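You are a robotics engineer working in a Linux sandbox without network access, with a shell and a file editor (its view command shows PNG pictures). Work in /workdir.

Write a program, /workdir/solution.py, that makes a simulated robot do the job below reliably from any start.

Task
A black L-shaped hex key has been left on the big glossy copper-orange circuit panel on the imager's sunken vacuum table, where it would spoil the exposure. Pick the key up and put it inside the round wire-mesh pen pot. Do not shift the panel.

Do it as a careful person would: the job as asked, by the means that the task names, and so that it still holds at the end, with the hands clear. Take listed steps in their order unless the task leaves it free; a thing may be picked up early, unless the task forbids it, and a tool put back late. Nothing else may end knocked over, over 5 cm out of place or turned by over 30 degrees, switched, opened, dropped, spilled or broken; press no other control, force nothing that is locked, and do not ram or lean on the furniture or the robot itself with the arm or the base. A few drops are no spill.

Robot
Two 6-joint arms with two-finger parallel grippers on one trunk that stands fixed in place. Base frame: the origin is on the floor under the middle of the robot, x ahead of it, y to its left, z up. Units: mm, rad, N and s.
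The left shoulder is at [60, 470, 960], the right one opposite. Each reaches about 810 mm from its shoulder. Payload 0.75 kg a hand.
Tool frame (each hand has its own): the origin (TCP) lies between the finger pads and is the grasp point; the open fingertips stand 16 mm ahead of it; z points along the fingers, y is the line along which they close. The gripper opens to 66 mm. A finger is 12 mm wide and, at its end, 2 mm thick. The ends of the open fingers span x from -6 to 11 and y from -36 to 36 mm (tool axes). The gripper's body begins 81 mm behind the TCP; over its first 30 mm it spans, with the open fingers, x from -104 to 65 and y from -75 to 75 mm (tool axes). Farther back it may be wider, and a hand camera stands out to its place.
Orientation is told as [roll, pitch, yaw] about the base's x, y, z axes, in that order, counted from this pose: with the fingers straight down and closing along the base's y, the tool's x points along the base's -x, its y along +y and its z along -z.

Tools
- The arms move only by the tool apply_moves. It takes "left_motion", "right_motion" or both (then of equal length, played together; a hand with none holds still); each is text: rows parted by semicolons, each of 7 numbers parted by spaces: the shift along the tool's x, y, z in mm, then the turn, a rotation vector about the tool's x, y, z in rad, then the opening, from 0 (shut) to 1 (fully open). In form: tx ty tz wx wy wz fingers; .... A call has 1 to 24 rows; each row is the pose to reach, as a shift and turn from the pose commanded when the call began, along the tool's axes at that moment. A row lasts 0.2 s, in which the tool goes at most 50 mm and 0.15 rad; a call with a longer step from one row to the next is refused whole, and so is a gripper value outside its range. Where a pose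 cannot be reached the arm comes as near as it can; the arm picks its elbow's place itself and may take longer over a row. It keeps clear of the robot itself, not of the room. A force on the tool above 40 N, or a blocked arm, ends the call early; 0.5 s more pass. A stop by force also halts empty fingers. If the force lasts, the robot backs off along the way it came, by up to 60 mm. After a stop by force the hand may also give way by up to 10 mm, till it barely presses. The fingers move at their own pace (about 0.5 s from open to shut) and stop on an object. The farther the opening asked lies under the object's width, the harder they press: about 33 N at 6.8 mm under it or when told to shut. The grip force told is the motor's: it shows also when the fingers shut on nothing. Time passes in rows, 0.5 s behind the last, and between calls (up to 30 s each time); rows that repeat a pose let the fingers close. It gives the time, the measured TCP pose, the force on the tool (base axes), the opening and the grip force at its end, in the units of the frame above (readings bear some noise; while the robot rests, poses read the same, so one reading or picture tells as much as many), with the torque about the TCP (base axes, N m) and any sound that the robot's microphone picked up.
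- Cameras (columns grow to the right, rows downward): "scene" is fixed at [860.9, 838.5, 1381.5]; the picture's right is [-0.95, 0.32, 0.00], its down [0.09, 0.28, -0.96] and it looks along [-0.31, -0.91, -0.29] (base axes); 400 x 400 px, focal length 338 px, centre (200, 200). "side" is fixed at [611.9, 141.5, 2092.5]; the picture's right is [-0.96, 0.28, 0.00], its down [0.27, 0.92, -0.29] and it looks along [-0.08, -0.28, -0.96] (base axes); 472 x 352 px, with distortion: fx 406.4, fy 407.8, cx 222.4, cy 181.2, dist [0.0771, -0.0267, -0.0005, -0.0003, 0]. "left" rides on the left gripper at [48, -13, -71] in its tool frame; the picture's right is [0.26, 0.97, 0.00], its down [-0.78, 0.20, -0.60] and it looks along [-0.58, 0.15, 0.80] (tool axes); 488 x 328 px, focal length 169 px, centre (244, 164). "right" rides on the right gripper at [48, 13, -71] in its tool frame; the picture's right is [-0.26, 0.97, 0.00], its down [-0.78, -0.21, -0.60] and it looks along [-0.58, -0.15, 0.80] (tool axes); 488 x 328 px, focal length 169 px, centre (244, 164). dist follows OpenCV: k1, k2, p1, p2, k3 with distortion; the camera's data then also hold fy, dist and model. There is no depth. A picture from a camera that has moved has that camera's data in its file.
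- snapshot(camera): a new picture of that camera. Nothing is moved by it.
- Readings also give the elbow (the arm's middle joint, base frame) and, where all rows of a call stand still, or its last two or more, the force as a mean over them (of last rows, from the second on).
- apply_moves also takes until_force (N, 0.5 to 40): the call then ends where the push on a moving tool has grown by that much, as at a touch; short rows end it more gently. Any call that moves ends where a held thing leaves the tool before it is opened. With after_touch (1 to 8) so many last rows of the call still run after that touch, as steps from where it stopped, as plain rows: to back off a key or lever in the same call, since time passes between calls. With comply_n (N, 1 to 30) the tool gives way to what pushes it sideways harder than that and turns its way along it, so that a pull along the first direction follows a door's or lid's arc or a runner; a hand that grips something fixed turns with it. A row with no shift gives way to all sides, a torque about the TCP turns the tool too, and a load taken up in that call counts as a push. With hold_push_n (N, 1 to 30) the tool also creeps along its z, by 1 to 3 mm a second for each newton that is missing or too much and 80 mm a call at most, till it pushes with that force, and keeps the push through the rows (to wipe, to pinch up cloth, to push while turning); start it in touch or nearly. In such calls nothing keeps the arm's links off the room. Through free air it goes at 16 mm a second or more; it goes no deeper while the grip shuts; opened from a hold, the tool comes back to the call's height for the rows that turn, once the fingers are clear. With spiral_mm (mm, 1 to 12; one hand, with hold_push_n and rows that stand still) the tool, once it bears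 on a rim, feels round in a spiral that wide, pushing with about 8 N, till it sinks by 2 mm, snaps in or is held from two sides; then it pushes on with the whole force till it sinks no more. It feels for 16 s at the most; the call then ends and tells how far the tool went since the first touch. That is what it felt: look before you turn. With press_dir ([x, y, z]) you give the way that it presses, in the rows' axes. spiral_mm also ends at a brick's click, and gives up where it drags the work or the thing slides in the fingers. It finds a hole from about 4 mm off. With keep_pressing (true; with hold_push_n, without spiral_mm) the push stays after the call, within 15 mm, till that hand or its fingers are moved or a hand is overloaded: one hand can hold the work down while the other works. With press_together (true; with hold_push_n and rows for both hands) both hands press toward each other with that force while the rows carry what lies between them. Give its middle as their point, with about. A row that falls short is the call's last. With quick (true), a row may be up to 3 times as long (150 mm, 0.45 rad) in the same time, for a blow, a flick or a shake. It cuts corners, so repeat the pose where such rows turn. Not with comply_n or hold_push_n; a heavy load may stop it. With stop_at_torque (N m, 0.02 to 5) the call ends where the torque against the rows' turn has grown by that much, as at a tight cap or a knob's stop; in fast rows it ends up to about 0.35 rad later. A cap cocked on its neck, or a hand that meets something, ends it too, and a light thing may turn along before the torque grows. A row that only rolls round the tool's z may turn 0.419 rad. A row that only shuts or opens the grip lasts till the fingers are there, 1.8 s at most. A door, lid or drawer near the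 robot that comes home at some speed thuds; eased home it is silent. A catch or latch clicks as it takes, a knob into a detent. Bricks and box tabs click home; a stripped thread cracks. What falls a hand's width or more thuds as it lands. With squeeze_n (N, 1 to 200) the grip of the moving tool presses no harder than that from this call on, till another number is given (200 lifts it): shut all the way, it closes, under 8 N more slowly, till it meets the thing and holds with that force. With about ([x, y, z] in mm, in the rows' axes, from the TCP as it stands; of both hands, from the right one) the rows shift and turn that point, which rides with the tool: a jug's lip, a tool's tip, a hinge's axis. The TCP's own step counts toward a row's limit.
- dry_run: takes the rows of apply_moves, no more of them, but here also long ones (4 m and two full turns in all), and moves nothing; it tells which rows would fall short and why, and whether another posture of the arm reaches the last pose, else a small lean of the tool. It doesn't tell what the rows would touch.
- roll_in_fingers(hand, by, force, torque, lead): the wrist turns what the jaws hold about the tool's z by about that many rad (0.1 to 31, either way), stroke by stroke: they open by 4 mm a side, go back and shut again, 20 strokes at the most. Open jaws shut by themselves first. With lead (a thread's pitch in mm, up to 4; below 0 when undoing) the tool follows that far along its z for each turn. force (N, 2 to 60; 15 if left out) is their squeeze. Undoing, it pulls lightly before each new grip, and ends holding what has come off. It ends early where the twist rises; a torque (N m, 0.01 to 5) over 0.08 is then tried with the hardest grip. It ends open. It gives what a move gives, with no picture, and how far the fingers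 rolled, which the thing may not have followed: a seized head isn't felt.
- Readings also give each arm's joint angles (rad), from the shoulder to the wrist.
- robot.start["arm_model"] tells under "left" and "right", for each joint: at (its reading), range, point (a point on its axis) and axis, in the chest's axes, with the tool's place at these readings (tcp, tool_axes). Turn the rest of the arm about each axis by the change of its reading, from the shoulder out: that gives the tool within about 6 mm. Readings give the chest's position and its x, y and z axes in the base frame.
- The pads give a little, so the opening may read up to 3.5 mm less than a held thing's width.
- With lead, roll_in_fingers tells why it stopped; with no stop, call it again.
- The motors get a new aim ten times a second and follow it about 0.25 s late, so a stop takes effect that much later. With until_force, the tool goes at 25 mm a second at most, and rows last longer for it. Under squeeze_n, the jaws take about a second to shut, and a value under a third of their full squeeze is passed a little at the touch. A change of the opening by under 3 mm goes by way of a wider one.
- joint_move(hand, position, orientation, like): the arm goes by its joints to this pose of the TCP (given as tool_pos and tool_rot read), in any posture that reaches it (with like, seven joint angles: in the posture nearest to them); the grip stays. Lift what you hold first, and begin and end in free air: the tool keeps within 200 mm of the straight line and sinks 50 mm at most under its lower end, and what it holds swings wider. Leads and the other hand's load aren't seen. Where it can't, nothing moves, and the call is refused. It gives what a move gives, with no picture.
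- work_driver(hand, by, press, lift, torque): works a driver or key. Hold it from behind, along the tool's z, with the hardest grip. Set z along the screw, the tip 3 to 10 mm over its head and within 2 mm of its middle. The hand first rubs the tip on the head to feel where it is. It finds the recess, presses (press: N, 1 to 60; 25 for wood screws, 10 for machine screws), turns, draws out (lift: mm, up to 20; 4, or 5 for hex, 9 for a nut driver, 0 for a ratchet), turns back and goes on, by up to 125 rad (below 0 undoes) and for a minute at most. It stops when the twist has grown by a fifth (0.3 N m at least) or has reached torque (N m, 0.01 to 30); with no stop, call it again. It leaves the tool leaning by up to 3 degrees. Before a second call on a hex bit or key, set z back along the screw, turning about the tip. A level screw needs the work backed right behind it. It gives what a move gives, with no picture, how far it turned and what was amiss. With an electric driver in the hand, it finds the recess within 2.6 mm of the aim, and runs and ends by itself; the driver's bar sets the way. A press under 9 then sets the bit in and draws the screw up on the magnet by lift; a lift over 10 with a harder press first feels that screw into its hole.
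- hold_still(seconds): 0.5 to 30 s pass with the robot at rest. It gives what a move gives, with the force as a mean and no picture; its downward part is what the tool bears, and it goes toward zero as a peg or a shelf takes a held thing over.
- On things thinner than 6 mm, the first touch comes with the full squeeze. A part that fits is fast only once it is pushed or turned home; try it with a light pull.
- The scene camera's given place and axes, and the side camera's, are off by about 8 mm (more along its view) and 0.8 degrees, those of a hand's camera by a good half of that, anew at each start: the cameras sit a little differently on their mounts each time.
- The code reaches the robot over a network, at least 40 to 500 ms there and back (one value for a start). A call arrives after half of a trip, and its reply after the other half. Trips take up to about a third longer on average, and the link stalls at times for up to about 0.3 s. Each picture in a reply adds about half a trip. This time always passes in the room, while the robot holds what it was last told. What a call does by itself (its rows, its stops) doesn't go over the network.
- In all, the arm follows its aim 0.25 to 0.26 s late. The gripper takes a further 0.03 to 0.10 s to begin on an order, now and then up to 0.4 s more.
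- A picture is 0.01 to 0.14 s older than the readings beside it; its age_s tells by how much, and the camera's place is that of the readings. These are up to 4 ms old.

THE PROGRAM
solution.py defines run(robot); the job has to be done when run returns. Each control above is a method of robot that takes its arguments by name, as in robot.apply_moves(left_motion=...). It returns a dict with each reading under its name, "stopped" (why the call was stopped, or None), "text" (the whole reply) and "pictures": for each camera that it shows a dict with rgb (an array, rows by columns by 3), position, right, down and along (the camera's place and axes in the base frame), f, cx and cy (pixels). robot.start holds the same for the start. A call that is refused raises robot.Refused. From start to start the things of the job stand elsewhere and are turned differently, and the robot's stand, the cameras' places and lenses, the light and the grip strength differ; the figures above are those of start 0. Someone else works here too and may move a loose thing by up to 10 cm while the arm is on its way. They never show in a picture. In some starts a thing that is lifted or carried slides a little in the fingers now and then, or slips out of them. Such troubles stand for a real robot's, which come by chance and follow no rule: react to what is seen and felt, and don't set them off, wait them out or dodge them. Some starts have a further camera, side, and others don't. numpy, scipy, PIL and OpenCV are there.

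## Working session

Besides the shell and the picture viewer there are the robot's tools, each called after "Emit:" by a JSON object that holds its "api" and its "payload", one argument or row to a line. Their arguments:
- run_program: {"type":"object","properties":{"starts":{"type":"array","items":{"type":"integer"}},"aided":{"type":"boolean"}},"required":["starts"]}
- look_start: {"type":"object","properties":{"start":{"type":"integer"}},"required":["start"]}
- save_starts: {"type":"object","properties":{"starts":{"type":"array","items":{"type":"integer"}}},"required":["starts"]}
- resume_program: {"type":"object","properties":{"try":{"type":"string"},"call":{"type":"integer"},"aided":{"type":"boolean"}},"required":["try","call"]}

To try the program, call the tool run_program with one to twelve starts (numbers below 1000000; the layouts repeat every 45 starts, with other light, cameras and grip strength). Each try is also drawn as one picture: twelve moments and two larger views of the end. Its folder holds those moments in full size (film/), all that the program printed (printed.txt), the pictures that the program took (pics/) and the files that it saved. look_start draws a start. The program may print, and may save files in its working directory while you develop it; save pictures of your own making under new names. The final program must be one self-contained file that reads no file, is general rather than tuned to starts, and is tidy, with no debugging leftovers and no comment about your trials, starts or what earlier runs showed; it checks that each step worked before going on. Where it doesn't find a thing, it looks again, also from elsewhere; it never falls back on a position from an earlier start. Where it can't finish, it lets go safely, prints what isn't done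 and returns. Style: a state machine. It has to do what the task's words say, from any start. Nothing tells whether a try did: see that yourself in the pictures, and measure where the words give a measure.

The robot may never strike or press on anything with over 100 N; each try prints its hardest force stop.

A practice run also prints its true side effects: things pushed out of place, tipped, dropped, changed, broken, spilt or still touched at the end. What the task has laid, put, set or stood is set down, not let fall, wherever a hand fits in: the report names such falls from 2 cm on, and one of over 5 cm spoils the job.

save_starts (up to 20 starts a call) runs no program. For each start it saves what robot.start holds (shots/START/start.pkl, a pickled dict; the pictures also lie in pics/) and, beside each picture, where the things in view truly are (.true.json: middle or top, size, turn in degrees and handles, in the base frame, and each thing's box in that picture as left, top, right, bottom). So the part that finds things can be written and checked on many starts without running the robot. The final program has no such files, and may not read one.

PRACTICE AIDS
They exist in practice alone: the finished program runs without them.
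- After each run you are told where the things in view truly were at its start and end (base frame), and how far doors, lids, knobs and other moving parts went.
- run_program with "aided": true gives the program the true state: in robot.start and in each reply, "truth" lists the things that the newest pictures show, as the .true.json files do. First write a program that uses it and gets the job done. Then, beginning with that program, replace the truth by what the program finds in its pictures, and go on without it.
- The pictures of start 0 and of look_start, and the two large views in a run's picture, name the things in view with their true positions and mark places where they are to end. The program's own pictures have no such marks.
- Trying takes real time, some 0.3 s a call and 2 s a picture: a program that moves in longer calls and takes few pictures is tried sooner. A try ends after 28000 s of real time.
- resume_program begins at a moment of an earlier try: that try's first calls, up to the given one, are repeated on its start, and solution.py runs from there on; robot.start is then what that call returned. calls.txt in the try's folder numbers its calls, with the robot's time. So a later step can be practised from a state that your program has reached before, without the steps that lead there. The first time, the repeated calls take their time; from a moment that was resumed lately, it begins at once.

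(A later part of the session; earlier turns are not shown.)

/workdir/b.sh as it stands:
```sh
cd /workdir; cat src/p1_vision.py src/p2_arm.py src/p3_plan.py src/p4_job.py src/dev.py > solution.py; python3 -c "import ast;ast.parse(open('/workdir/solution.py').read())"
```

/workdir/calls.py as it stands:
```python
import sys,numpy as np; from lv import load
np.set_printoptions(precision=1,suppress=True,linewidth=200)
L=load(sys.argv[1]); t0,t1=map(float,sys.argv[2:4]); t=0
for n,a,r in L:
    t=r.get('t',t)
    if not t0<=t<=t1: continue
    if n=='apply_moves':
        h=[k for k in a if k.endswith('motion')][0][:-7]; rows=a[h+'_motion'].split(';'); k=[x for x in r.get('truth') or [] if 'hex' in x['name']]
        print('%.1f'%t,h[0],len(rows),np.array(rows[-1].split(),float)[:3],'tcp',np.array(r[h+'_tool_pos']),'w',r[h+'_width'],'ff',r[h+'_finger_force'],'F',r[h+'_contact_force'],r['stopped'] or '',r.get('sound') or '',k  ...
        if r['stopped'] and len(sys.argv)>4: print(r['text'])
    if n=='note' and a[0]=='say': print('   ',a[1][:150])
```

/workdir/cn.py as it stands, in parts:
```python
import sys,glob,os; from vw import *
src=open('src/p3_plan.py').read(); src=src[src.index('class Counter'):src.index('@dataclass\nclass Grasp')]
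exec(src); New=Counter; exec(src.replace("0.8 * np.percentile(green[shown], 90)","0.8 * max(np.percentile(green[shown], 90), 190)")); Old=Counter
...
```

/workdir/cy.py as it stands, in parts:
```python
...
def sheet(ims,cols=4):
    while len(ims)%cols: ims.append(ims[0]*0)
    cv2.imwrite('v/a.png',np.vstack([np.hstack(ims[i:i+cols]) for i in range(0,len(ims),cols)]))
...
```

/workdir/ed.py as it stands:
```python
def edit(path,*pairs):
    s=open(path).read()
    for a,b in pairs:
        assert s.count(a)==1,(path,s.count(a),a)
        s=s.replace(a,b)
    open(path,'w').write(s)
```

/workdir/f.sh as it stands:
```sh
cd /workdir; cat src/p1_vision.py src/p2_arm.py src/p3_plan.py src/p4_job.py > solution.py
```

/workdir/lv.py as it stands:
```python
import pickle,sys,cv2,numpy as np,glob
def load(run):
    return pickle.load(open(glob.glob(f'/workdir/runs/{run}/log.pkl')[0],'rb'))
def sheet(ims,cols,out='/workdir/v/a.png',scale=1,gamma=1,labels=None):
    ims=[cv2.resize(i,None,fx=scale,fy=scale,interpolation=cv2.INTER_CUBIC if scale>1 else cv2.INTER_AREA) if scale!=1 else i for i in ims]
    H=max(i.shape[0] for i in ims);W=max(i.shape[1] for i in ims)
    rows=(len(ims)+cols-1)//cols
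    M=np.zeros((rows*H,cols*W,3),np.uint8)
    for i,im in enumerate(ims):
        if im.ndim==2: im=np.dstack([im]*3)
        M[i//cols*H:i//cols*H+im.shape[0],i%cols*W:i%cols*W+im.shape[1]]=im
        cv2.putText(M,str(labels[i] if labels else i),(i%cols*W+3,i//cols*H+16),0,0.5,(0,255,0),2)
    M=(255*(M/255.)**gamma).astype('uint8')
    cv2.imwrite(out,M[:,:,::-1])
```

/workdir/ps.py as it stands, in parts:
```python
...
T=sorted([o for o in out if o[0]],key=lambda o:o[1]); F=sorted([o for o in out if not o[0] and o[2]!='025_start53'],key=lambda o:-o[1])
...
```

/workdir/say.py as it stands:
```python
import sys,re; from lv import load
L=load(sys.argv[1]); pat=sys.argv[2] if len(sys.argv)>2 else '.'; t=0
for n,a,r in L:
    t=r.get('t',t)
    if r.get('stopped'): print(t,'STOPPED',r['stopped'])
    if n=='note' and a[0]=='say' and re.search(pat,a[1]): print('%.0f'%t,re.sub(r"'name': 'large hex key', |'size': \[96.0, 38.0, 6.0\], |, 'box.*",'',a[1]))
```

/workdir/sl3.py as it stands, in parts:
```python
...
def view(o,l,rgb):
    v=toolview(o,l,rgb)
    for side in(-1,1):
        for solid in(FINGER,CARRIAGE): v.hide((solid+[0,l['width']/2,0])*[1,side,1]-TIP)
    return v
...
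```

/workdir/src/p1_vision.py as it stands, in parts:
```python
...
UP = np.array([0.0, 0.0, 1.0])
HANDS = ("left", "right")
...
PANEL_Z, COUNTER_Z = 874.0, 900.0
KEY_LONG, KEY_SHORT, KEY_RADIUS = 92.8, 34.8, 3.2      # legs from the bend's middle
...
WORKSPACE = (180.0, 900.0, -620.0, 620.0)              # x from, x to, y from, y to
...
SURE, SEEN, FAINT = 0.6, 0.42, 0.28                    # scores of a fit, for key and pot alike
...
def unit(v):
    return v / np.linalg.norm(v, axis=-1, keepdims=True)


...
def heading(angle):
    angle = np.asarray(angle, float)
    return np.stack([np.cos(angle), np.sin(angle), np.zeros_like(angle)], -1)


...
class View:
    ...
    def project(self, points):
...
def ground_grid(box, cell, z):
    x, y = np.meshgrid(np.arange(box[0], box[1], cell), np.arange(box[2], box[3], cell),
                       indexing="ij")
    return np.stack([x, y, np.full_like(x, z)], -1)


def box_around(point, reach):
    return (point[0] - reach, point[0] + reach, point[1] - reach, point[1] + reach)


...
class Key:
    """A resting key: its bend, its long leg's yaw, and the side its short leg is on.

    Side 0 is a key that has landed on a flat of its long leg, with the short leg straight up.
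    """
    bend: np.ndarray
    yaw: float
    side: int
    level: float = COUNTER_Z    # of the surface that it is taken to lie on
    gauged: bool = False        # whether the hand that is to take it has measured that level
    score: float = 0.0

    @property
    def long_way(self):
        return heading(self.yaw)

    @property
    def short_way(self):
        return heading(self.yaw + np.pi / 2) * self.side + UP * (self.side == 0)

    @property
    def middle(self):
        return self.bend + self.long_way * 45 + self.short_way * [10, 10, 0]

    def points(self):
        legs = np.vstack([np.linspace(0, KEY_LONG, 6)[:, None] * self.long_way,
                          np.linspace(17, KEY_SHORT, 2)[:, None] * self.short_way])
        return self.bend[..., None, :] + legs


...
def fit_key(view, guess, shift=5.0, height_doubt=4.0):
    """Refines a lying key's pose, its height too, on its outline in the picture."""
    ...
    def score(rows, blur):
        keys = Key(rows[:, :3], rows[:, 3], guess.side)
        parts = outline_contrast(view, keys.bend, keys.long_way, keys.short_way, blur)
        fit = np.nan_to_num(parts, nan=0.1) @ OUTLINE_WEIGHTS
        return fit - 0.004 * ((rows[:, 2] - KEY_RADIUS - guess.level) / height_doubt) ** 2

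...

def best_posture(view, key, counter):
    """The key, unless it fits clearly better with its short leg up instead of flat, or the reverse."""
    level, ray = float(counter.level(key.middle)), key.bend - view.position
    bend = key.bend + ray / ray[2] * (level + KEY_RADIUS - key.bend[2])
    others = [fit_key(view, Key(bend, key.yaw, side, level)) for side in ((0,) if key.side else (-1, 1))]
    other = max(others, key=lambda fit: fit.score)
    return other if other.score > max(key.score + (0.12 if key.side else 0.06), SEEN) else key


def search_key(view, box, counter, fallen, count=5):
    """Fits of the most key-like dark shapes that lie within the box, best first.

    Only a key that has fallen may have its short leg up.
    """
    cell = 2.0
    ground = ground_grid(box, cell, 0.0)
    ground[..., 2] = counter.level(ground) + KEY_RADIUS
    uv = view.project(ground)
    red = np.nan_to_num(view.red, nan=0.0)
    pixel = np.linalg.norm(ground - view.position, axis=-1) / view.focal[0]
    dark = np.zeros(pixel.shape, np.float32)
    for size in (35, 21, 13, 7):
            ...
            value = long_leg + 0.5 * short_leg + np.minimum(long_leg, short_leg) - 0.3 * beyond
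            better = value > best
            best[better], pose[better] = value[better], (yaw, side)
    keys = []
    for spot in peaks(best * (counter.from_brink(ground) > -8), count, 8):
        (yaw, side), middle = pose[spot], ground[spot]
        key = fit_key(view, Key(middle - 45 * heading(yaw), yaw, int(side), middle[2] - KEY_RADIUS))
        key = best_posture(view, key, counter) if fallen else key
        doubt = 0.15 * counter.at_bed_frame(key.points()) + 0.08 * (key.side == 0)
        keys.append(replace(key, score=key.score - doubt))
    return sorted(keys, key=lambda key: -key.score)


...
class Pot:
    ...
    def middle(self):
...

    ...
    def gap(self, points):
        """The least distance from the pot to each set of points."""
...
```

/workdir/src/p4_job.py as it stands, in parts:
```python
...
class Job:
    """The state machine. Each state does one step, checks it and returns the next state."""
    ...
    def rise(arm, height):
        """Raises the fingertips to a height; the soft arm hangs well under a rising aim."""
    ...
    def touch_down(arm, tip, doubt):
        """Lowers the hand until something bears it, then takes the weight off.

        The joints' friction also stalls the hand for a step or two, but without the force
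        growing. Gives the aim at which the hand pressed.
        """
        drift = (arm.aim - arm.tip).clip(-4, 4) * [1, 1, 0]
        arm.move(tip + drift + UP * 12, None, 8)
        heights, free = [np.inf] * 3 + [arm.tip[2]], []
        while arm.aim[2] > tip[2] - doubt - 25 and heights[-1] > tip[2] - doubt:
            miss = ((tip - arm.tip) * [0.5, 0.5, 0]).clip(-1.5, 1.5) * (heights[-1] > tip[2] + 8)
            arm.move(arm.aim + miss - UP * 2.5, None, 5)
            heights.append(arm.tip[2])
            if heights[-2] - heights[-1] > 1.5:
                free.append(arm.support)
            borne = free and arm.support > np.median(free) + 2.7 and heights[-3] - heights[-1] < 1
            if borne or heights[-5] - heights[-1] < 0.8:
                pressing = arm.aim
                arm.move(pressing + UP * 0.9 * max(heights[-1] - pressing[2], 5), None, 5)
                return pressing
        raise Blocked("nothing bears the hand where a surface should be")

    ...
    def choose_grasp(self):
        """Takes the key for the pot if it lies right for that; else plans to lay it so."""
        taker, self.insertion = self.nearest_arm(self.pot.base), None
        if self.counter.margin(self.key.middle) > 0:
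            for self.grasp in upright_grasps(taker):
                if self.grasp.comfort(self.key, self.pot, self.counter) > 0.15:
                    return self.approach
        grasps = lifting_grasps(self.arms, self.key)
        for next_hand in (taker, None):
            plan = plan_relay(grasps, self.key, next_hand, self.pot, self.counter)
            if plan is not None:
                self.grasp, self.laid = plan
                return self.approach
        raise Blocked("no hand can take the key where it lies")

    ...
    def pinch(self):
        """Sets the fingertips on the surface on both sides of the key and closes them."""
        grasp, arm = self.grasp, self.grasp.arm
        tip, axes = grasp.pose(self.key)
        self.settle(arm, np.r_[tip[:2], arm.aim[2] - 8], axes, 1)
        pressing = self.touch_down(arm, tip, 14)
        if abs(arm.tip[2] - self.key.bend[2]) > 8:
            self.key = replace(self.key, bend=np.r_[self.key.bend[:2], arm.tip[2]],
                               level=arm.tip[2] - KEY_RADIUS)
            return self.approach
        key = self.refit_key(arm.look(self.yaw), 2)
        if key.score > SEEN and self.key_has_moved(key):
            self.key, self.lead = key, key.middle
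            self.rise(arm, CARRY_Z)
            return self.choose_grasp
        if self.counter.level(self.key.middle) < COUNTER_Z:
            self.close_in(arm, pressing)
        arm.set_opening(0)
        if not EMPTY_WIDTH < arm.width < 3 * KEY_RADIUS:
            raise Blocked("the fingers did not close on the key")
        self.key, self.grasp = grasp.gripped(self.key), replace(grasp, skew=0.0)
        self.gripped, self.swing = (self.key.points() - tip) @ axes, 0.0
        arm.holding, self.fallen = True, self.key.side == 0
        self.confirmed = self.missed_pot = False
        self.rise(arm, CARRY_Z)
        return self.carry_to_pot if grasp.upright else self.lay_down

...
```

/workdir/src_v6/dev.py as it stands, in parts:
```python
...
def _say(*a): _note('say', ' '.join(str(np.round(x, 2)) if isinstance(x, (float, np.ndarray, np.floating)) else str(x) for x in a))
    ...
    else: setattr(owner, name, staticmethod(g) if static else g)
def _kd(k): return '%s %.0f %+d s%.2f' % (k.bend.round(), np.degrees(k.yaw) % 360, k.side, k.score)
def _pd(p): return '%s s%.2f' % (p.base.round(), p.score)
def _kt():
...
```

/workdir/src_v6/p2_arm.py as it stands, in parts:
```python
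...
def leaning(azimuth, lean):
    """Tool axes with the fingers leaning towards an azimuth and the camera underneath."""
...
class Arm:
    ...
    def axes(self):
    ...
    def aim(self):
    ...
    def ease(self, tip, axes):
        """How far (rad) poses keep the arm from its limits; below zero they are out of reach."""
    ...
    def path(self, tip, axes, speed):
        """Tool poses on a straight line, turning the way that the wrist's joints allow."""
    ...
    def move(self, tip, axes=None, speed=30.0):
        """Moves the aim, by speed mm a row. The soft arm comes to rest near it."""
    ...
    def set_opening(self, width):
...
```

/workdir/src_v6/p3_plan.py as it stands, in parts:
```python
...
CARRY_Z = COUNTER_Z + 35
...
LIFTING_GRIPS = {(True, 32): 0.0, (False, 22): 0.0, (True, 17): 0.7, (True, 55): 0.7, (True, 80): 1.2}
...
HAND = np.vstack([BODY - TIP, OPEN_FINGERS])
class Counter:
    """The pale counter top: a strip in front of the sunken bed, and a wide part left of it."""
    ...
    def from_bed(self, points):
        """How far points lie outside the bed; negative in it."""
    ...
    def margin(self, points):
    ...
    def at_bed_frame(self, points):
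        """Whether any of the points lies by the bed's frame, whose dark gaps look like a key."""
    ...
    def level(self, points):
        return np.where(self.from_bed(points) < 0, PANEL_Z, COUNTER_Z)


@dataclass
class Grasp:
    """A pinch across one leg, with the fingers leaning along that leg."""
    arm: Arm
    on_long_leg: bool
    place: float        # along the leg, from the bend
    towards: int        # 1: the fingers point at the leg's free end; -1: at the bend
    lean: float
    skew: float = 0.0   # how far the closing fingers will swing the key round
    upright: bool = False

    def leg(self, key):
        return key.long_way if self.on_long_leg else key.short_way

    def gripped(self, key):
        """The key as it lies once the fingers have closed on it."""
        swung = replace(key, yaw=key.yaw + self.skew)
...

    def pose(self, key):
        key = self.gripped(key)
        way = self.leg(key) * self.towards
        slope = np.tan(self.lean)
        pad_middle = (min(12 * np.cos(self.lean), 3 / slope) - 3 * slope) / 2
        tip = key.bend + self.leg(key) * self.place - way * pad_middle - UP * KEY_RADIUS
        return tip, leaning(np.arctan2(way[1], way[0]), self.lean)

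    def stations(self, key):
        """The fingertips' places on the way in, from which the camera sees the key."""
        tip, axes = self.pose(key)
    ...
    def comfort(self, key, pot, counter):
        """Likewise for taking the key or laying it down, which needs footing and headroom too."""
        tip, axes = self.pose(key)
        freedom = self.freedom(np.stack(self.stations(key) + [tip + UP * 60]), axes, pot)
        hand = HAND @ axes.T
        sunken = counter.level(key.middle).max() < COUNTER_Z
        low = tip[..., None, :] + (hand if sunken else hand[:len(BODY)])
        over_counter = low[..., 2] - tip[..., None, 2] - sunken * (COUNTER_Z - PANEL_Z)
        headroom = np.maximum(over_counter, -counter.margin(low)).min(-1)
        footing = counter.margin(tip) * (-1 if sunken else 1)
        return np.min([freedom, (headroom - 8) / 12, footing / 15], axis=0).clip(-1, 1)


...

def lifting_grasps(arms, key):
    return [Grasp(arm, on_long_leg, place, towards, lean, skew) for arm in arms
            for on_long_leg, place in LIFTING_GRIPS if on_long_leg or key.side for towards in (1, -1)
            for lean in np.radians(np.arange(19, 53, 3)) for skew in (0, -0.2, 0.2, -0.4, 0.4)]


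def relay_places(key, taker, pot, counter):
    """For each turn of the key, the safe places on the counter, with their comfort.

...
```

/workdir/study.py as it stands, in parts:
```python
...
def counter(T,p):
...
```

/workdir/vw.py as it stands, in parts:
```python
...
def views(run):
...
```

```bash
cd /workdir && export OMP_NUM_THREADS=1 && cat > lk.py <<'E'
from vw import *
V=[e for e in views('035_start38') if e['cam'] in HANDS and any(abs(e['t']-t)<2.5 for t in(119,127,181,189))]
ims=[]
for e in V:
    k=e['truth']['large hex key']; c=e['v'].project(np.array(k['centre'],float)).round().astype(int)
    im=np.pad(e['v'].rgb.astype('uint8'),((70,70),(70,70),(0,0)))
    ims.append(cv2.resize(im[c[1]+15:c[1]+125,c[0]+5:c[0]+135],None,fx=3.5,fy=3.5,interpolation=cv2.INTER_CUBIC))
print(k); sheet(ims,2,labels=['%.0f'%e['t'] for e in V])
E
python3 lk.py; timeout 60 python3 calls.py 035_start38 103 113 | cut -c1-200; python3 say.py 035_start38 'corner' | head -3
```

```text
{'name': 'large hex key', 'centre': [376.0, -179.0, 897.0], 'size': [96.0, 38.0, 6.0], 'yaw': -12.0, 'tilt': 156, 'foot_top_z': [875.0, 920.0]}
104.5 r 9 [-23.5   2.3 -70.9] tcp [ 480.5 -193.5  945.1] w 4.8 ff 32.7 F [-1.8, -0.6, -8.8]   ([494.0, -179.0, 929.0], -89.0, 2)
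106.0 r 2 [ -3.4   0.3 -10.2] tcp [ 480.4 -193.6  955.4] w 4.8 ff 32.6 F [-1.6, -0.4, -9.5]   ([494.0, -179.0, 939.0], -89.0, 2)
    STATE lay_down
109.4 r 13 [-11.8 170.2   9.5] tcp [ 338.6 -182.7  970.8] w 0.0 ff 24.9 F [-10.7, -7.5, -4.4] stopped in row 13 (right hand): the held thing left the tool; the commanded pose is now the measured one  
    EXC lay_down Slipped()
    STATE recover
111.9 r 3 [0. 0. 0.] tcp [ 339.9 -183.1  970.5] w 12.0 ff 0.2 F [0.6, -1.0, 0.4]   ([376.0, -179.0, 897.0], -12.0, 156)
    STATE find_key
109.4 STOPPED stopped in row 13 (right hand): the held thing left the tool; the commanded pose is now the measured one
```

View /workdir/v/a.png

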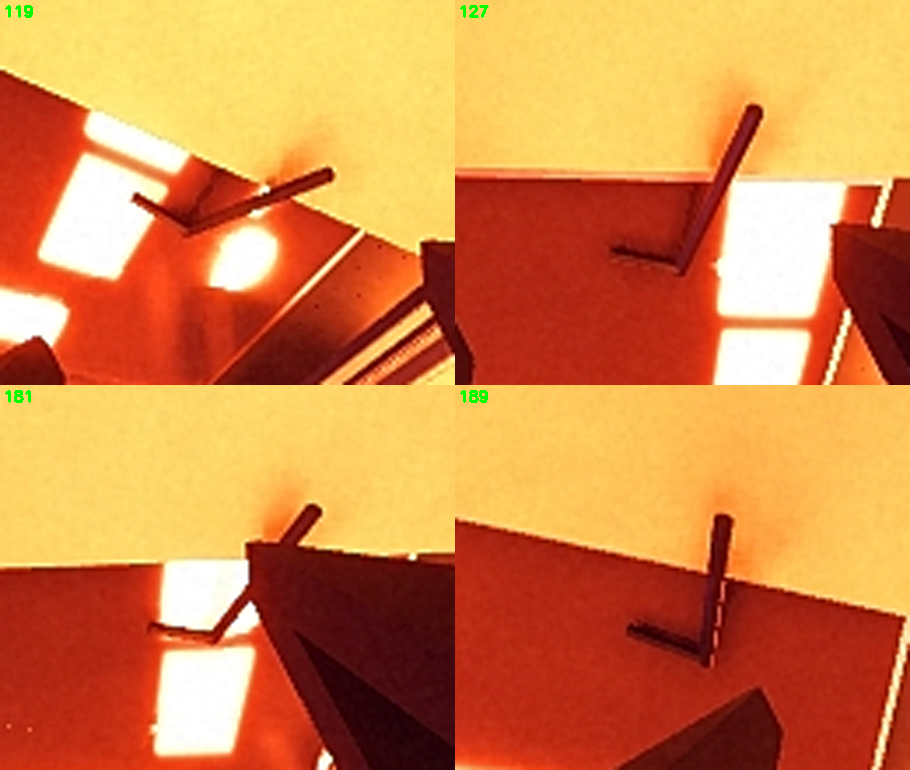

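```bash
cd /workdir && export OMP_NUM_THREADS=1 && cat > ext.py <<'E'
"""Extracts slips and touch-down traces from all dev logs."""
import glob,os,pickle,numpy as np
from lv import load
S=[];T=[]
for d in sorted(glob.glob('runs/0[23]*')):
    run=os.path.basename(d)
    if not os.path.exists(d+'/log.pkl') or run<'025': continue
    L=load(run); state=None; t=0; seq=[]; pend=None; corners=None; tr=None
    for n,a,r in L:
        t=r.get('t',t)
        k=[x for x in r.get('truth') or [] if 'hex' in x['name']]
        if k: tr=k[0]
        if n=='note' and a[0]=='corners': corners=a[1:]
        if n=='apply_moves':
            h='left' if 'left_motion' in a else 'right'
            seq.append(dict(t=t,rows=a[h+'_motion'].count(';')+1,tcp=r[h+'_tool_pos'],rot=r[h+'_tool_rot'],F=r[h+'_contact_force'],key=k[0] if k else None,last=a[h+'_motion'].split(';')[-1]))
            if pend and k: S.append((run,round(t),pend,k[0]['centre'],k[0]['yaw'],k[0]['tilt'],k[0]['foot_top_z'],np.round(corners[1]).tolist())); pend=None
        if n=='note' and a[0]=='say':
            if a[1].startswith('STATE'): state=a[1].split()[1]; seq=[]
            if a[1].startswith('fit_pot'): pre=seq[-1]; seq=[pre]
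            if a[1].startswith('touched'): T.append(dict(run=run,state=state,seq=list(seq),say=a[1]))
            if a[1].startswith('EXC') and 'Slipped' in a[1] and a[1].split()[1] in('pinch','lay_down','carry_to_pot','sight_pot','sight_load','stand_in_pot'): pend=a[1].split()[1]
pickle.dump((S,T),open('ext.pkl','wb'))
print(len({os.path.basename(d) for d in glob.glob('runs/0[23]*') if os.path.exists(d+'/log.pkl') and os.path.basename(d)>='025'}),'runs',len(S),'slips',len(T),'touches')
for s in S: print(s[0],s[2][:8],s[3],int(s[4]),s[5],s[6],'edge x',s[7][0])
E
timeout 550 python3 ext.py
```

```text
74 runs 29 slips 337 touches
025_start51 carry_to [387.0, -52.0, 903.0] -93 0 [900.0, 906.0] edge x 412.0
025_start52 pinch [461.0, -67.0, 903.0] -88 0 [900.0, 906.0] edge x 518.0
025_start60 pinch [513.0, -150.0, 878.0] -82 0 [875.0, 881.0] edge x 468.0
025_start65 carry_to [406.0, -108.0, 903.0] -70 0 [900.0, 906.0] edge x 468.0
025_start65 carry_to [400.0, -96.0, 903.0] -68 0 [900.0, 906.0] edge x 468.0
025_start70 carry_to [412.0, -40.0, 903.0] -83 0 [900.0, 906.0] edge x 468.0
026_start54 pinch [422.0, -114.0, 903.0] -89 0 [900.0, 906.0] edge x 468.0
026_start57 carry_to [397.0, -70.0, 903.0] -73 0 [900.0, 906.0] edge x 462.0
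027_start58 lay_down [637.0, -219.0, 878.0] -83 0 [875.0, 881.0] edge x 462.0
027_start58 pinch [653.0, -207.0, 878.0] -61 0 [875.0, 881.0] edge x 462.0
027_start69 lay_down [558.0, -214.0, 877.0] -88 0 [874.0, 880.0] edge x 412.0
027_start69 pinch [347.0, -192.0, 903.0] -77 0 [900.0, 906.0] edge x 412.0
028_start107 carry_to [457.0, 29.0, 903.0] -70 0 [900.0, 906.0] edge x 518.0
028_start90 pinch [413.0, -86.0, 903.0] -89 0 [900.0, 906.0] edge x 468.0
028_start93 pinch [406.0, -147.0, 903.0] -72 0 [900.0, 906.0] edge x 462.0
028_start99 pinch [597.0, -181.0, 878.0] -89 0 [875.0, 881.0] edge x 462.0
029_start157 pinch [342.0, -190.0, 903.0] -88 0 [900.0, 906.0] edge x 412.0
030_start136 carry_to [319.0, -56.0, 903.0] -98 0 [900.0, 906.0] edge x 368.0
030_start136 carry_to [321.0, -47.0, 903.0] -98 0 [900.0, 906.0] edge x 368.0
030_start160 pinch [633.0, -126.0, 878.0] -71 0 [875.0, 881.0] edge x 468.0
031_start60 pinch [418.0, -85.0, 903.0] -86 0 [900.0, 906.0] edge x 468.0
031_start60 carry_to [437.0, 12.0, 903.0] -98 0 [900.0, 906.0] edge x 468.0
034_start34 carry_to [386.0, -98.0, 903.0] -105 0 [900.0, 906.0] edge x 418.0
034_start40 pinch [605.0, -133.0, 877.0] -86 0 [874.0, 880.0] edge x 422.0
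034_start40 carry_to [363.0, -51.0, 903.0] -76 0 [900.0, 906.0] edge x 422.0
034_start810458 carry_to [351.0, -69.0, 903.0] -64 0 [900.0, 906.0] edge x 418.0
035_start233901 pinch [502.0, -17.0, 877.0] -81 0 [874.0, 880.0] edge x 362.0
035_start233901 pinch [498.0, -22.0, 877.0] -81 0 [874.0, 880.0] edge x 362.0
035_start38 lay_down [376.0, -179.0, 897.0] -12 156 [875.0, 920.0] edge x 368.0
```

```bash
cd /workdir && export OMP_NUM_THREADS=1 && cat > td.py <<'E'
import pickle,numpy as np,collections
S,T=pickle.load(open('ext.pkl','rb'))
def trace(t):
    q=t['seq'][:-1]; i=len(q)
    while i>0 and q[i-1]['rows']==1: i-=1
    steps=q[i-1:]
    if t['state']=='pinch' and i-1==0: pass
    return steps,(q[i-2] if i>=2 else None)
def rule(h,F,new):
    H=[np.inf]*3+[h[0]]; free=[]
    for k in range(1,len(h)):
        H.append(h[k])
        if H[-2]-H[-1]>1.5: free.append(F[k])
        base=np.median(free) if free else None
        borne=free and F[k]>base+2.7 and H[-3]-H[-1]<1
        if new: borne=borne or new(H,F[:k+1],free)
        if borne or H[-5]-H[-1]<.8: return k
    return len(h)-1
rules={'A':lambda H,F,free: not free and F[-1]>F[0]+4.5 and H[-3]-H[-1]<1.2,
       'B':lambda H,F,free: F[-1]>np.median(free or F[:1])+5 and H[-3]-H[-1]<2,
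       'C':lambda H,F,free: not free and F[-1]>F[0]+2.7 and H[-3]-H[-1]<1}
if __name__=='__main__':
  cnt=collections.Counter()
  for t in T:
    st,pre=trace(t); h=np.array([s['tcp'][2] for s in st]); F=[s['F'][2] for s in st]
    k0=rule(h,F,None); ks={n:rule(h,F,r) for n,r in rules.items()}
    nofree=not (np.diff(h)<-1.5).any(); cnt[t['state'],'all']+=1; cnt[t['state'],'nofree']+=nofree
    if any(h[k]-h[-1]>1.2 for k in ks.values()) or (t['state']=='stand_in_pot' and st[0]['key'] and abs(st[0]['key']['tilt']-st[-1]['key']['tilt'])>7):
        print(t['run'][:15],t['state'][:5],'n',len(h)-1,k0,' '.join('%s%d:%.1f'%(n,k,h[k]-h[-1]) for n,k in ks.items()),'tilt',st[0]['key'] and (st[0]['key']['tilt'],st[-1]['key']['tilt']),'dz',' '.join('%.1f'%x for x in -np.diff(h)[:9]),'| F',' '.join('%.0f'%(x-F[0]) for x in F[1:10]))
  print(cnt)
E
python3 td.py | cut -c1-210
```

```text
025_start51 stand n 11 11 A4:2.3 B5:2.1 C3:2.7 tilt (84, 82) dz 1.4 0.5 0.1 0.4 0.2 0.6 0.5 0.3 0.2 | F 0 3 4 5 6 8 9 11 10
025_start52 stand n 7 7 A2:2.0 B2:2.0 C2:2.0 tilt (87, 88) dz -0.9 1.4 1.4 0.2 0.2 0.2 -0.0 | F 7 8 13 14 14 16 16
025_start62 stand n 15 15 A15:0.0 B5:10.8 C15:0.0 tilt (74, 56) dz 1.6 2.6 2.3 0.4 0.8 1.2 0.8 0.5 1.6 | F -0 0 0 3 5 9 10 11 12
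026_start46 stand n 18 18 A18:0.0 B10:6.6 C18:0.0 tilt (76, 66) dz 2.5 2.8 2.7 1.9 2.1 3.2 1.9 0.5 0.9 | F -1 0 0 0 1 -0 0 2 5
026_start56 stand n 14 14 A14:0.0 B10:5.0 C14:0.0 tilt (71, 57) dz 3.8 1.4 2.2 2.4 3.1 1.3 1.3 1.1 0.9 | F -1 -1 -1 -0 -0 2 5 7 8
027_start66 stand n 16 16 A16:0.0 B8:9.6 C16:0.0 tilt (69, 54) dz 1.3 1.8 2.1 1.8 0.2 1.3 0.5 1.1 1.3 | F 1 -0 1 1 1 5 6 8 7
027_start73 stand n 15 15 A15:0.0 B7:12.2 C15:0.0 tilt (69, 51) dz 2.7 2.6 2.2 2.2 2.0 0.5 1.0 0.6 0.7 | F 0 -1 -0 -1 1 4 6 8 9
028_start112 stand n 20 20 A20:0.0 B11:8.2 C20:0.0 tilt (76, 67) dz 0.7 1.9 2.0 1.5 1.7 2.9 0.7 1.4 0.4 | F 0 0 -1 1 1 0 1 2 4
029_start112 stand n 22 22 A22:0.0 B11:9.3 C22:0.0 tilt (73, 57) dz 1.5 2.1 1.2 1.2 2.6 2.0 1.3 1.0 1.3 | F -1 -1 -1 -1 -0 -1 -0 1 3
029_start114 stand n 16 16 A16:0.0 B12:2.5 C16:0.0 tilt (73, 65) dz 0.3 2.0 1.6 3.1 1.6 2.0 2.5 0.7 0.7 | F -0 0 0 1 1 0 1 4 5
030_start140 stand n 8 8 A2:2.2 B2:2.2 C2:2.2 tilt (79, 79) dz 0.1 0.3 1.1 0.2 0.5 0.2 0.1 0.1 | F 5 9 17 17 18 18 20 21
034_start31 stand n 17 17 A5:12.7 B4:13.3 C5:12.7 tilt (76, 55) dz 0.5 1.0 1.4 0.3 0.6 1.1 0.9 0.4 0.9 | F 2 5 6 8 8 9 11 9 12
034_start41 stand n 14 14 A14:0.0 B13:0.4 C14:0.0 tilt (69, 57) dz 0.8 2.0 1.0 1.5 1.6 0.3 1.0 1.5 1.1 | F -1 -0 -0 0 2 4 4 8 7
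035_start318842 stand n 14 14 A14:0.0 B4:13.2 C14:0.0 tilt (68, 51) dz 2.6 0.9 1.3 0.2 1.5 1.8 0.3 1.3 3.1 | F -1 2 3 4 5 6 5 6 6
035_start864301 stand n 15 15 A4:16.0 B4:16.0 C3:16.3 tilt (74, 52) dz 0.2 0.6 0.2 0.3 0.2 0.5 0.1 0.5 1.0 | F 1 2 3 5 5 7 8 8 9
Counter({('pinch', 'all'): 187, ('lay_down', 'all'): 77, ('stand_in_pot', 'all'): 72, ('stand_in_pot', 'nofree'): 7, ('pinch', 'nofree'): 2, ('sight_pot', 'all'): 1, ('lay_down', 'nofree'): 0, ('sight_pot', 'no
```

```bash
cd /workdir && export OMP_NUM_THREADS=1 && cat > td2.py <<'E'
from td import *
for thr,lim in((5,2),(4,2),(4,3),(3.5,2.5),(4,9),(3,3),(5,3),(4.5,2.5)):
    r=lambda H,F,free: F[-1]>np.median(free or F[:1])+thr and H[-3]-H[-1]<lim
    early=collections.defaultdict(list); swing=[]
    for t in T:
        st,pre=trace(t); h=np.array([s['tcp'][2] for s in st]); F=[s['F'][2] for s in st]
        k=rule(h,F,r)
        if t['state']=='stand_in_pot':
            if st[k]['key']:
                early['pot'].append(st[k]['key']['foot_top_z'][0]-st[-1]['key']['foot_top_z'][0]); swing.append(abs(st[k]['key']['tilt']-st[0]['key']['tilt']))
        else: early[t['state']].append(h[k]-h[-1])
    print(thr,lim,{n:np.sort(v)[::-1][:3].round(1).tolist() for n,v in early.items() if len(v)>2},'swing',np.sort(swing)[::-1][:7])
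E
python3 td2.py
```

```text
5 2 {'pinch': [0.1, 0.1, 0.1], 'lay_down': [0.6, 0.4, 0.4], 'pot': [1.0, 0.0, 0.0]} swing [12  6  5  4  3  3  3]
4 2 {'pinch': [0.4, 0.3, 0.3], 'lay_down': [0.6, 0.5, 0.4], 'pot': [1.0, 0.0, 0.0]} swing [12  6  3  3  2  2  2]
4 3 {'pinch': [0.4, 0.3, 0.3], 'lay_down': [0.6, 0.5, 0.4], 'pot': [1.0, 0.0, 0.0]} swing [3 2 2 2 2 2 2]
3.5 2.5 {'pinch': [0.4, 0.3, 0.3], 'lay_down': [0.6, 0.6, 0.5], 'pot': [1.0, 0.0, 0.0]} swing [7 4 2 2 2 2 1]
4 9 {'pinch': [0.4, 0.3, 0.3], 'lay_down': [0.6, 0.5, 0.4], 'pot': [1.0, 0.0, 0.0]} swing [3 2 2 2 2 2 2]
3 3 {'pinch': [0.4, 0.3, 0.3], 'lay_down': [3.6, 2.0, 1.8], 'pot': [1.0, 0.0, 0.0]} swing [2 2 2 2 2 1 1]
5 3 {'pinch': [0.1, 0.1, 0.1], 'lay_down': [0.6, 0.4, 0.4], 'pot': [1.0, 0.0, 0.0]} swing [5 3 3 3 2 2 2]
4.5 2.5 {'pinch': [0.2, 0.2, 0.1], 'lay_down': [0.6, 0.4, 0.4], 'pot': [1.0, 0.0, 0.0]} swing [7 4 4 2 2 2 2]
```

```bash
cd /workdir && export OMP_NUM_THREADS=1 && cp -r src src_v7 && cat > td3.py <<'E'
from td import *
early=collections.defaultdict(list); swing=[]
for t in T:
    st,pre=trace(t); h=np.array([s['tcp'][2] for s in st]); F=[s['F'][2] for s in st]
    H=[np.inf]*3+[h[0]]; free=[F[0]]
    for k in range(1,len(h)):
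        H.append(h[k])
        if H[-2]-H[-1]>1.5: free.append(F[k])
        if F[k]-np.median(free)>(2.7 if H[-3]-H[-1]<1 else 4) or H[-5]-H[-1]<.8: break
    else: early['unfired'].append(1.)
    if t['state']=='stand_in_pot':
        if st[k]['key']: early['pot'].append(st[k]['key']['foot_top_z'][0]-st[-1]['key']['foot_top_z'][0]); swing.append(abs(st[k]['key']['tilt']-st[0]['key']['tilt']))
    else: early[t['state']].append(h[k]-h[-1])
print({n:(len(v),np.sort(v)[::-1][:4].round(1).tolist()) for n,v in early.items()},'swing',np.sort(swing)[::-1][:7])
E
python3 td3.py; python3 - <<'E'
from ed import edit
edit('src/p4_job.py',
('''        The joints' friction also stalls the hand for a step or two, but without the force
        growing. Gives the aim at which the hand pressed.
''','''        The joints' friction also stalls the hand for a step or two, but without the force
        growing; a held key may give way without stalling it. Gives the aim at which it pressed.
'''),
('''        heights, free = [np.inf] * 3 + [arm.tip[2]], []
''','''        heights, free = [np.inf] * 3 + [arm.tip[2]], [arm.support]
'''),
('''            borne = free and arm.support > np.median(free) + 2.7 and heights[-3] - heights[-1] < 1
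            if borne or heights[-5] - heights[-1] < 0.8:
''','''            stalled = heights[-3] - heights[-1] < 1
            if arm.support - np.median(free) > (2.7 if stalled else 4) or heights[-5] - heights[-1] < 0.8:
'''),
('''        if self.counter.margin(self.key.middle) > 0:
''','''        if self.counter.margin(self.key.middle) > 0 and not self.key.pitch:
'''),
('''        if abs(arm.tip[2] - self.key.bend[2]) > 8:
            self.key = replace(self.key, bend=np.r_[self.key.bend[:2], arm.tip[2]],
                               level=arm.tip[2] - KEY_RADIUS)
            return self.approach
''','''        misjudged = arm.tip[2] - tip[2] - KEY_RADIUS
        if abs(misjudged) > 8:
            bend = self.key.bend + UP * misjudged
            self.key = replace(self.key, bend=bend, level=bend[2] - KEY_RADIUS)
            return self.approach
'''),
('''        if self.counter.level(self.key.middle) < COUNTER_Z:
''','''        if self.counter.in_bed(self.key):
'''),
('''self.fallen = True, self.key.side == 0
''','''self.fallen = True, not self.key.flat
'''))
edit('src/p1_vision.py',
('''    Side 0 is a key that has landed on a flat of its long leg, with the short leg straight up.
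''','''    A fallen key may rest with its short leg straight up (side 0), or with its long leg
    propped on the bed's edge, rising from the bend by a pitch.
'''),
('''    level: float = COUNTER_Z    # of the surface that it is taken to lie on
    gauged: bool = False        # whether the hand that is to take it has measured that level
    score: float = 0.0

    @property
    def long_way(self):
        return heading(self.yaw)
''','''    level: float = COUNTER_Z    # that the underside of the bend is taken to be at
    pitch: float = 0.0
    gauged: bool = False        # whether the hand that is to take it has measured that level
    score: float = 0.0

    @property
    def flat(self):
        return self.side != 0 and self.pitch == 0

    @property
    def long_way(self):
        return heading(self.yaw) * np.cos(self.pitch) + UP * np.sin(self.pitch)
'''),
('''        keys = Key(rows[:, :3], rows[:, 3], guess.side)
''','''        keys = replace(guess, bend=rows[:, :3], yaw=rows[:, 3])
'''),
('''def best_posture(view, key, counter):
    """The key, unless it fits clearly better with its short leg up instead of flat, or the reverse."""
    level, ray = float(counter.level(key.middle)), key.bend - view.position
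    bend = key.bend + ray / ray[2] * (level + KEY_RADIUS - key.bend[2])
    others = [fit_key(view, Key(bend, key.yaw, side, level)) for side in ((0,) if key.side else (-1, 1))]
    other = max(others, key=lambda fit: fit.score)
    return other if other.score > max(key.score + (0.12 if key.side else 0.06), SEEN) else key
''','''def other_postures(view, key, counter):
    """The other ways for a fallen key to rest in which its long leg shows at the same place."""
    def resting(point, level):
        ray = point - view.position
        return point + ray / ray[2] * (level + KEY_RADIUS - point[2])

    level, ends = float(counter.level(key.middle)), key.points()[[0, 5]]
    x, y, _ = resting(ends[1], level) - resting(ends[0], level)
    yaw = np.arctan2(y, x)
    for side in (0,) if key.flat else (-1, 1):
        yield Key(resting(key.bend, level), yaw, side, level)
    if not key.flat:
        return
    normal, pitches = np.cross(*(ends - view.position)), np.arange(0.26, 0.7, 0.02)
    askew = np.arcsin((np.tan(pitches) * normal[2] / (normal @ heading(yaw + np.pi / 2))).clip(-1, 1))
    for sign, end in zip((1, -1), ends):
        foot = resting(end, PANEL_Z)
        spans = sign * heading(yaw - sign * askew) * (COUNTER_Z - PANEL_Z) / np.tan(pitches)[:, None]
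        off_edge = abs(counter.from_bed(foot + spans))
        best = off_edge.argmin()
        if off_edge[best] < 8 and counter.from_bed(foot) < -20:
            propped = Key(foot, yaw - sign * askew[best], key.side, pitch=sign * pitches[best])
            bend = foot - propped.long_way * KEY_LONG * (sign < 0)
            yield replace(propped, bend=bend, level=bend[2] - KEY_RADIUS)


def best_posture(view, key, counter):
    """The key, unless it fits clearly better in another posture."""
    other = max((fit_key(view, guess) for guess in other_postures(view, key, counter)),
                key=lambda fit: fit.score)
    return other if other.score > max(key.score + (0.06 if other.side else 0.12), SEEN) else key
'''),
('''    Only a key that has fallen may have its short leg up.
''','''    Only a key that has fallen may rest other than flat.
'''))
edit('src/p3_plan.py',
('''        return np.where(self.from_bed(points) < 0, PANEL_Z, COUNTER_Z)
''','''        return np.where(self.from_bed(points) < 0, PANEL_Z, COUNTER_Z)

    def in_bed(self, key):
        return bool(key.pitch or self.level(key.middle).max() < COUNTER_Z)
'''),
('''    lean: float
    skew''','''    lean: float         # of the fingers, while the key lies flat
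    skew'''),
('''    def pose(self, key):
        key = self.gripped(key)
        way = self.leg(key) * self.towards
        slope = np.tan(self.lean)
        pad_middle = (min(12 * np.cos(self.lean), 3 / slope) - 3 * slope) / 2
        tip = key.bend + self.leg(key) * self.place - way * pad_middle - UP * KEY_RADIUS
        return tip, leaning(np.arctan2(way[1], way[0]), self.lean)
''','''    def pose(self, key):
        """The fingertips' place on the surface under the key, and the hand's axes."""
        key = self.gripped(key)
        way, lean = unit(self.leg(key) * [1, 1, 0]) * self.towards, self.lean + self.towards * key.pitch
        raised = (self.place - KEY_LONG * (key.pitch < 0)) * np.sin(key.pitch)
        behind, ahead = (3 + raised) * np.tan(lean), (3 + raised) / np.tan(lean)
        pad_middle = (min(12 / np.cos(lean) - behind, ahead) - behind) / 2
        tip = key.bend + self.leg(key) * self.place - way * pad_middle - UP * (KEY_RADIUS + raised)
        return tip, leaning(np.arctan2(way[1], way[0]), lean)
'''),
('''        sunken = counter.level(key.middle).max() < COUNTER_Z
''','''        sunken = counter.in_bed(key)
'''),
('''def lifting_grasps(arms, key):
    return [Grasp(arm, on_long_leg, place, towards, lean, skew) for arm in arms
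            for on_long_leg, place in LIFTING_GRIPS if on_long_leg or key.side for towards in (1, -1)
            for lean in np.radians(np.arange(19, 53, 3)) for skew in (0, -0.2, 0.2, -0.4, 0.4)]
''','''def lifting_grasps(arms, key):
    """A key that is not flat is taken by its long leg; a propped one, near its foot."""
    grips = [(on_long_leg, place) for on_long_leg, place in LIFTING_GRIPS if (on_long_leg or key.flat)
             and (place - KEY_LONG * (key.pitch < 0)) * np.sin(key.pitch) < 17]
    return [Grasp(arm, *grip, towards, lean, skew) for arm in arms for grip in grips for towards in (1, -1)
            for lean in np.radians(np.arange(19, 53, 3)) if 0.15 < lean + towards * key.pitch < 0.95
            for skew in (0, -0.2, 0.2, -0.4, 0.4)]
'''))
edit('src/dev.py',("'%s %.0f %+d s%.2f' % (k.bend.round(), np.degrees(k.yaw) % 360, k.side, k.score)","'%s %.0f %+d%s s%.2f' % (k.bend.round(), np.degrees(k.yaw) % 360, k.side, ' P%.0f' % np.degrees(k.pitch) if k.pitch else '', k.score)"))
E
cat src/p1_vision.py src/p2_arm.py src/p3_plan.py src/p4_job.py > lib.py; awk 'length>108 {print FILENAME": "FNR": "length}' src/p*.py
cat > pr1.py <<'E'
import sys; from vw import views; from lv import load; from lib import *
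def counter_of(run):
    c=Counter.__new__(Counter); c.ground=ground_grid(WORKSPACE,5.,COUNTER_Z)
    c.corner,c.bed_corner=[a[1:] for n,a,r in load(run) if n=='note' and a[0]=='corners'][0]; return c
kd=lambda k:'%s %.0f %+d P%.0f s%.2f'%(k.bend.round(),np.degrees(k.yaw)%360,k.side,np.degrees(k.pitch),k.score)
if __name__=='__main__':
  run='035_start38'; c=counter_of(run)
  for e in views(run):
    if e['cam'] in HANDS and 115<e['t']<235:
        ks=search_key(e['v'],box_around([376,-179],160),c,True); print(round(e['t']),' | '.join(kd(k) for k in ks[:2]))
E
timeout 300 python3 pr1.py
```

```text
{'pinch': (187, [4.2, 0.4, 0.3, 0.3]), 'lay_down': (77, [0.6, 0.4, 0.4, 0.4]), 'pot': (72, [2.0, 0.0, 0.0, 0.0]), 'sight_pot': (1, [0.0]), 'unfired': (10, [1.0, 1.0, 1.0, 1.0])} swing [2 2 2 2 2 2 2]
119 [ 411. -191.  884.] 248 -1 P0 s0.20 | [ 390. -186.  878.] 117 -1 P0 s0.11
127 [ 419. -177.  876.] 167 +1 P25 s0.45 | [ 388. -157.  875.] 266 -1 P0 s0.30
147 [ 446. -155.  879.] 217 -1 P0 s0.02 | [ 427. -187.  877.] 205 -1 P0 s0.01
154 [374. -16. 876.] 359 +1 P0 s0.23 | [371.  -1. 896.] 268 +1 P0 s0.05
162 [ 378. -208.  876.] 279 -1 P0 s0.32 | [ 371. -198.  878.] 285 +1 P0 s0.12
169 [ 368. -192.  878.] 275 +1 P0 s0.13 | [ 365. -201.  874.] 19 -1 P0 s0.08
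181 [ 419. -174.  877.] 168 +1 P25 s0.39 | [ 382. -207.  873.] 271 +1 P0 s0.20
189 [ 423. -179.  875.] 167 +1 P24 s0.58 | [ 389. -173.  878.] 266 -1 P0 s0.41
196 [ 465. -237.  874.] 240 +1 P0 s0.18 | [ 417. -206.  877.] 175 -1 P0 s0.18
204 [509. -82. 878.] 178 -1 P0 s0.21 | [557. -81. 880.] 179 -1 P0 s0.13
212 [ 412. -203.  876.] 176 -1 P0 s0.22 | [ 411. -179.  877.] 171 +1 P0 s0.19
219 [ 538. -329.  877.] 201 +1 P0 s0.16 | [ 487. -234.  878.] 236 +1 P0 s0.10
230 [ 409. -144.  902.] 212 -1 P0 s0.10 | [ 373. -198.  880.] 285 +1 P0 s0.01
```

```bash
cd /workdir && export OMP_NUM_THREADS=1 && python3 - <<'E'
from ed import edit
edit('src/p1_vision.py',
('''        doubt = 0.15 * counter.at_bed_frame(key.points()) + 0.08 * (key.side == 0)
''','''        doubt = 0.15 * (counter.at_bed_frame(key.points()) and not key.pitch) + 0.08 * (not key.flat)
'''))
E
cat src/p1_vision.py src/p2_arm.py src/p3_plan.py src/p4_job.py > lib.py
cat >> td3.py <<'E'
for t in T:
    st,pre=trace(t); h=np.array([s['tcp'][2] for s in st]); F=[s['F'][2] for s in st]
    H=[np.inf]*3+[h[0]]; free=[F[0]]
    for k in range(1,len(h)):
        H.append(h[k])
        if H[-2]-H[-1]>1.5: free.append(F[k])
        if F[k]-np.median(free)>(2.7 if H[-3]-H[-1]<1 else 4) or H[-5]-H[-1]<.8: break
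    if t['state']=='pinch' and h[k]-h[-1]>2: print(t['run'],k,[s['rows'] for s in t['seq']],h.round(1),F)
E
python3 td3.py | tail -2 | cut -c1-400
cat > pr2.py <<'E'
from pr1 import *
import glob,os
runs=[os.path.basename(d) for d in sorted(glob.glob('runs/03[45]*')) if '035_start38' not in d][int(sys.argv[1])::2]
res=[];n=0
for run in runs:
    c=counter_of(run)
    for e in views(run)[::2]:
        if e['cam'] not in HANDS or e.get('holding') or 'tip' not in e: continue
        v=e['v']; ray=v.axes[:,2]; P=v.position+ray*(890-v.position[2])/ray[2]; n+=1
        for k in search_key(v,box_around(P,160),c,True):
            if k.pitch: res.append((k.score,run,round(e['t']),kd(k),e['truth'].get('large hex key',{}).get('centre')))
print(n,'views',len(res),'propped'); [print(r[1:]) for r in sorted(res,reverse=True)[:6]]
E
(timeout 540 python3 pr2.py 0 > o0.txt 2>&1 & timeout 540 python3 pr2.py 1 > o1.txt 2>&1; wait); cat o0.txt o1.txt | cut -c1-200
```

```text
{'pinch': (187, [4.2, 0.4, 0.3, 0.3]), 'lay_down': (77, [0.6, 0.4, 0.4, 0.4]), 'pot': (72, [2.0, 0.0, 0.0, 0.0]), 'sight_pot': (1, [0.0]), 'unfired': (10, [1.0, 1.0, 1.0, 1.0])} swing [2 2 2 2 2 2 2]
026_start48 3 [2, 4, 1, 1, 1, 1, 1, 1, 1, 1, 2] [894.5 892.5 893.4 892.6 890.4 888.7 888.7 888.7 888.4] [2.2, 3.1, 4.3, 5.4, 5.4, 6.5, 6.6, 8.1, 8.9]
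94 views 0 propped
99 views 0 propped
```

```bash
cd /workdir && export OMP_NUM_THREADS=1 && python3 - <<'E'
from ed import edit
edit('src/p4_job.py',
('''            stalled = heights[-3] - heights[-1] < 1
''','''            stalled = len(free) > 1 and heights[-3] - heights[-1] < 1
'''))
E
cat > src/drop.py <<'E'

_lay = Job.lay_down
def lay_down(job):
    if getattr(job, '_dropped', False): return _lay(job)
    job._dropped = True
    arm = job.holder; rng = np.random.default_rng(int(abs(job.key.bend[0] * 1000 + job.key.bend[1] * 77)))
    for _ in range(3000):
        yaw = rng.choice([0, np.pi]) + rng.uniform(-0.8, 0.8)
        k = Key(np.zeros(3), yaw, job.key.side)
        cg = np.array([job.counter.bed_corner[0] + rng.uniform(4, 30), job.key.middle[1] + rng.uniform(-60, 30), COUNTER_Z + 3])
        k.bend = cg - k.long_way * 33 - k.short_way * 5
        tip, axes = job.grasp.pose(k)
        if arm.ease(tip + UP * 20, axes) > 0.15 and job.pot.gap(tip + HAND @ axes.T) > 40: break
    arm.move(np.r_[tip[:2], arm.aim[2]], axes, 15)
    arm.move(tip + UP * 14, axes, 8)
    arm.holding = False; arm.set_opening(30); arm.holding = True
    arm.holding = False; job.rise(arm, CARRY_Z); job.robot.snapshot(camera='scene'); arm.holding = True
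    _say('DROPPED', _kt())
    raise Slipped
Job.lay_down = lay_down
E
cat src/p1_vision.py src/p2_arm.py src/p3_plan.py src/p4_job.py src/dev.py src/drop.py > solution.py; python3 -c "import solution"
```

```text
(no output)
```

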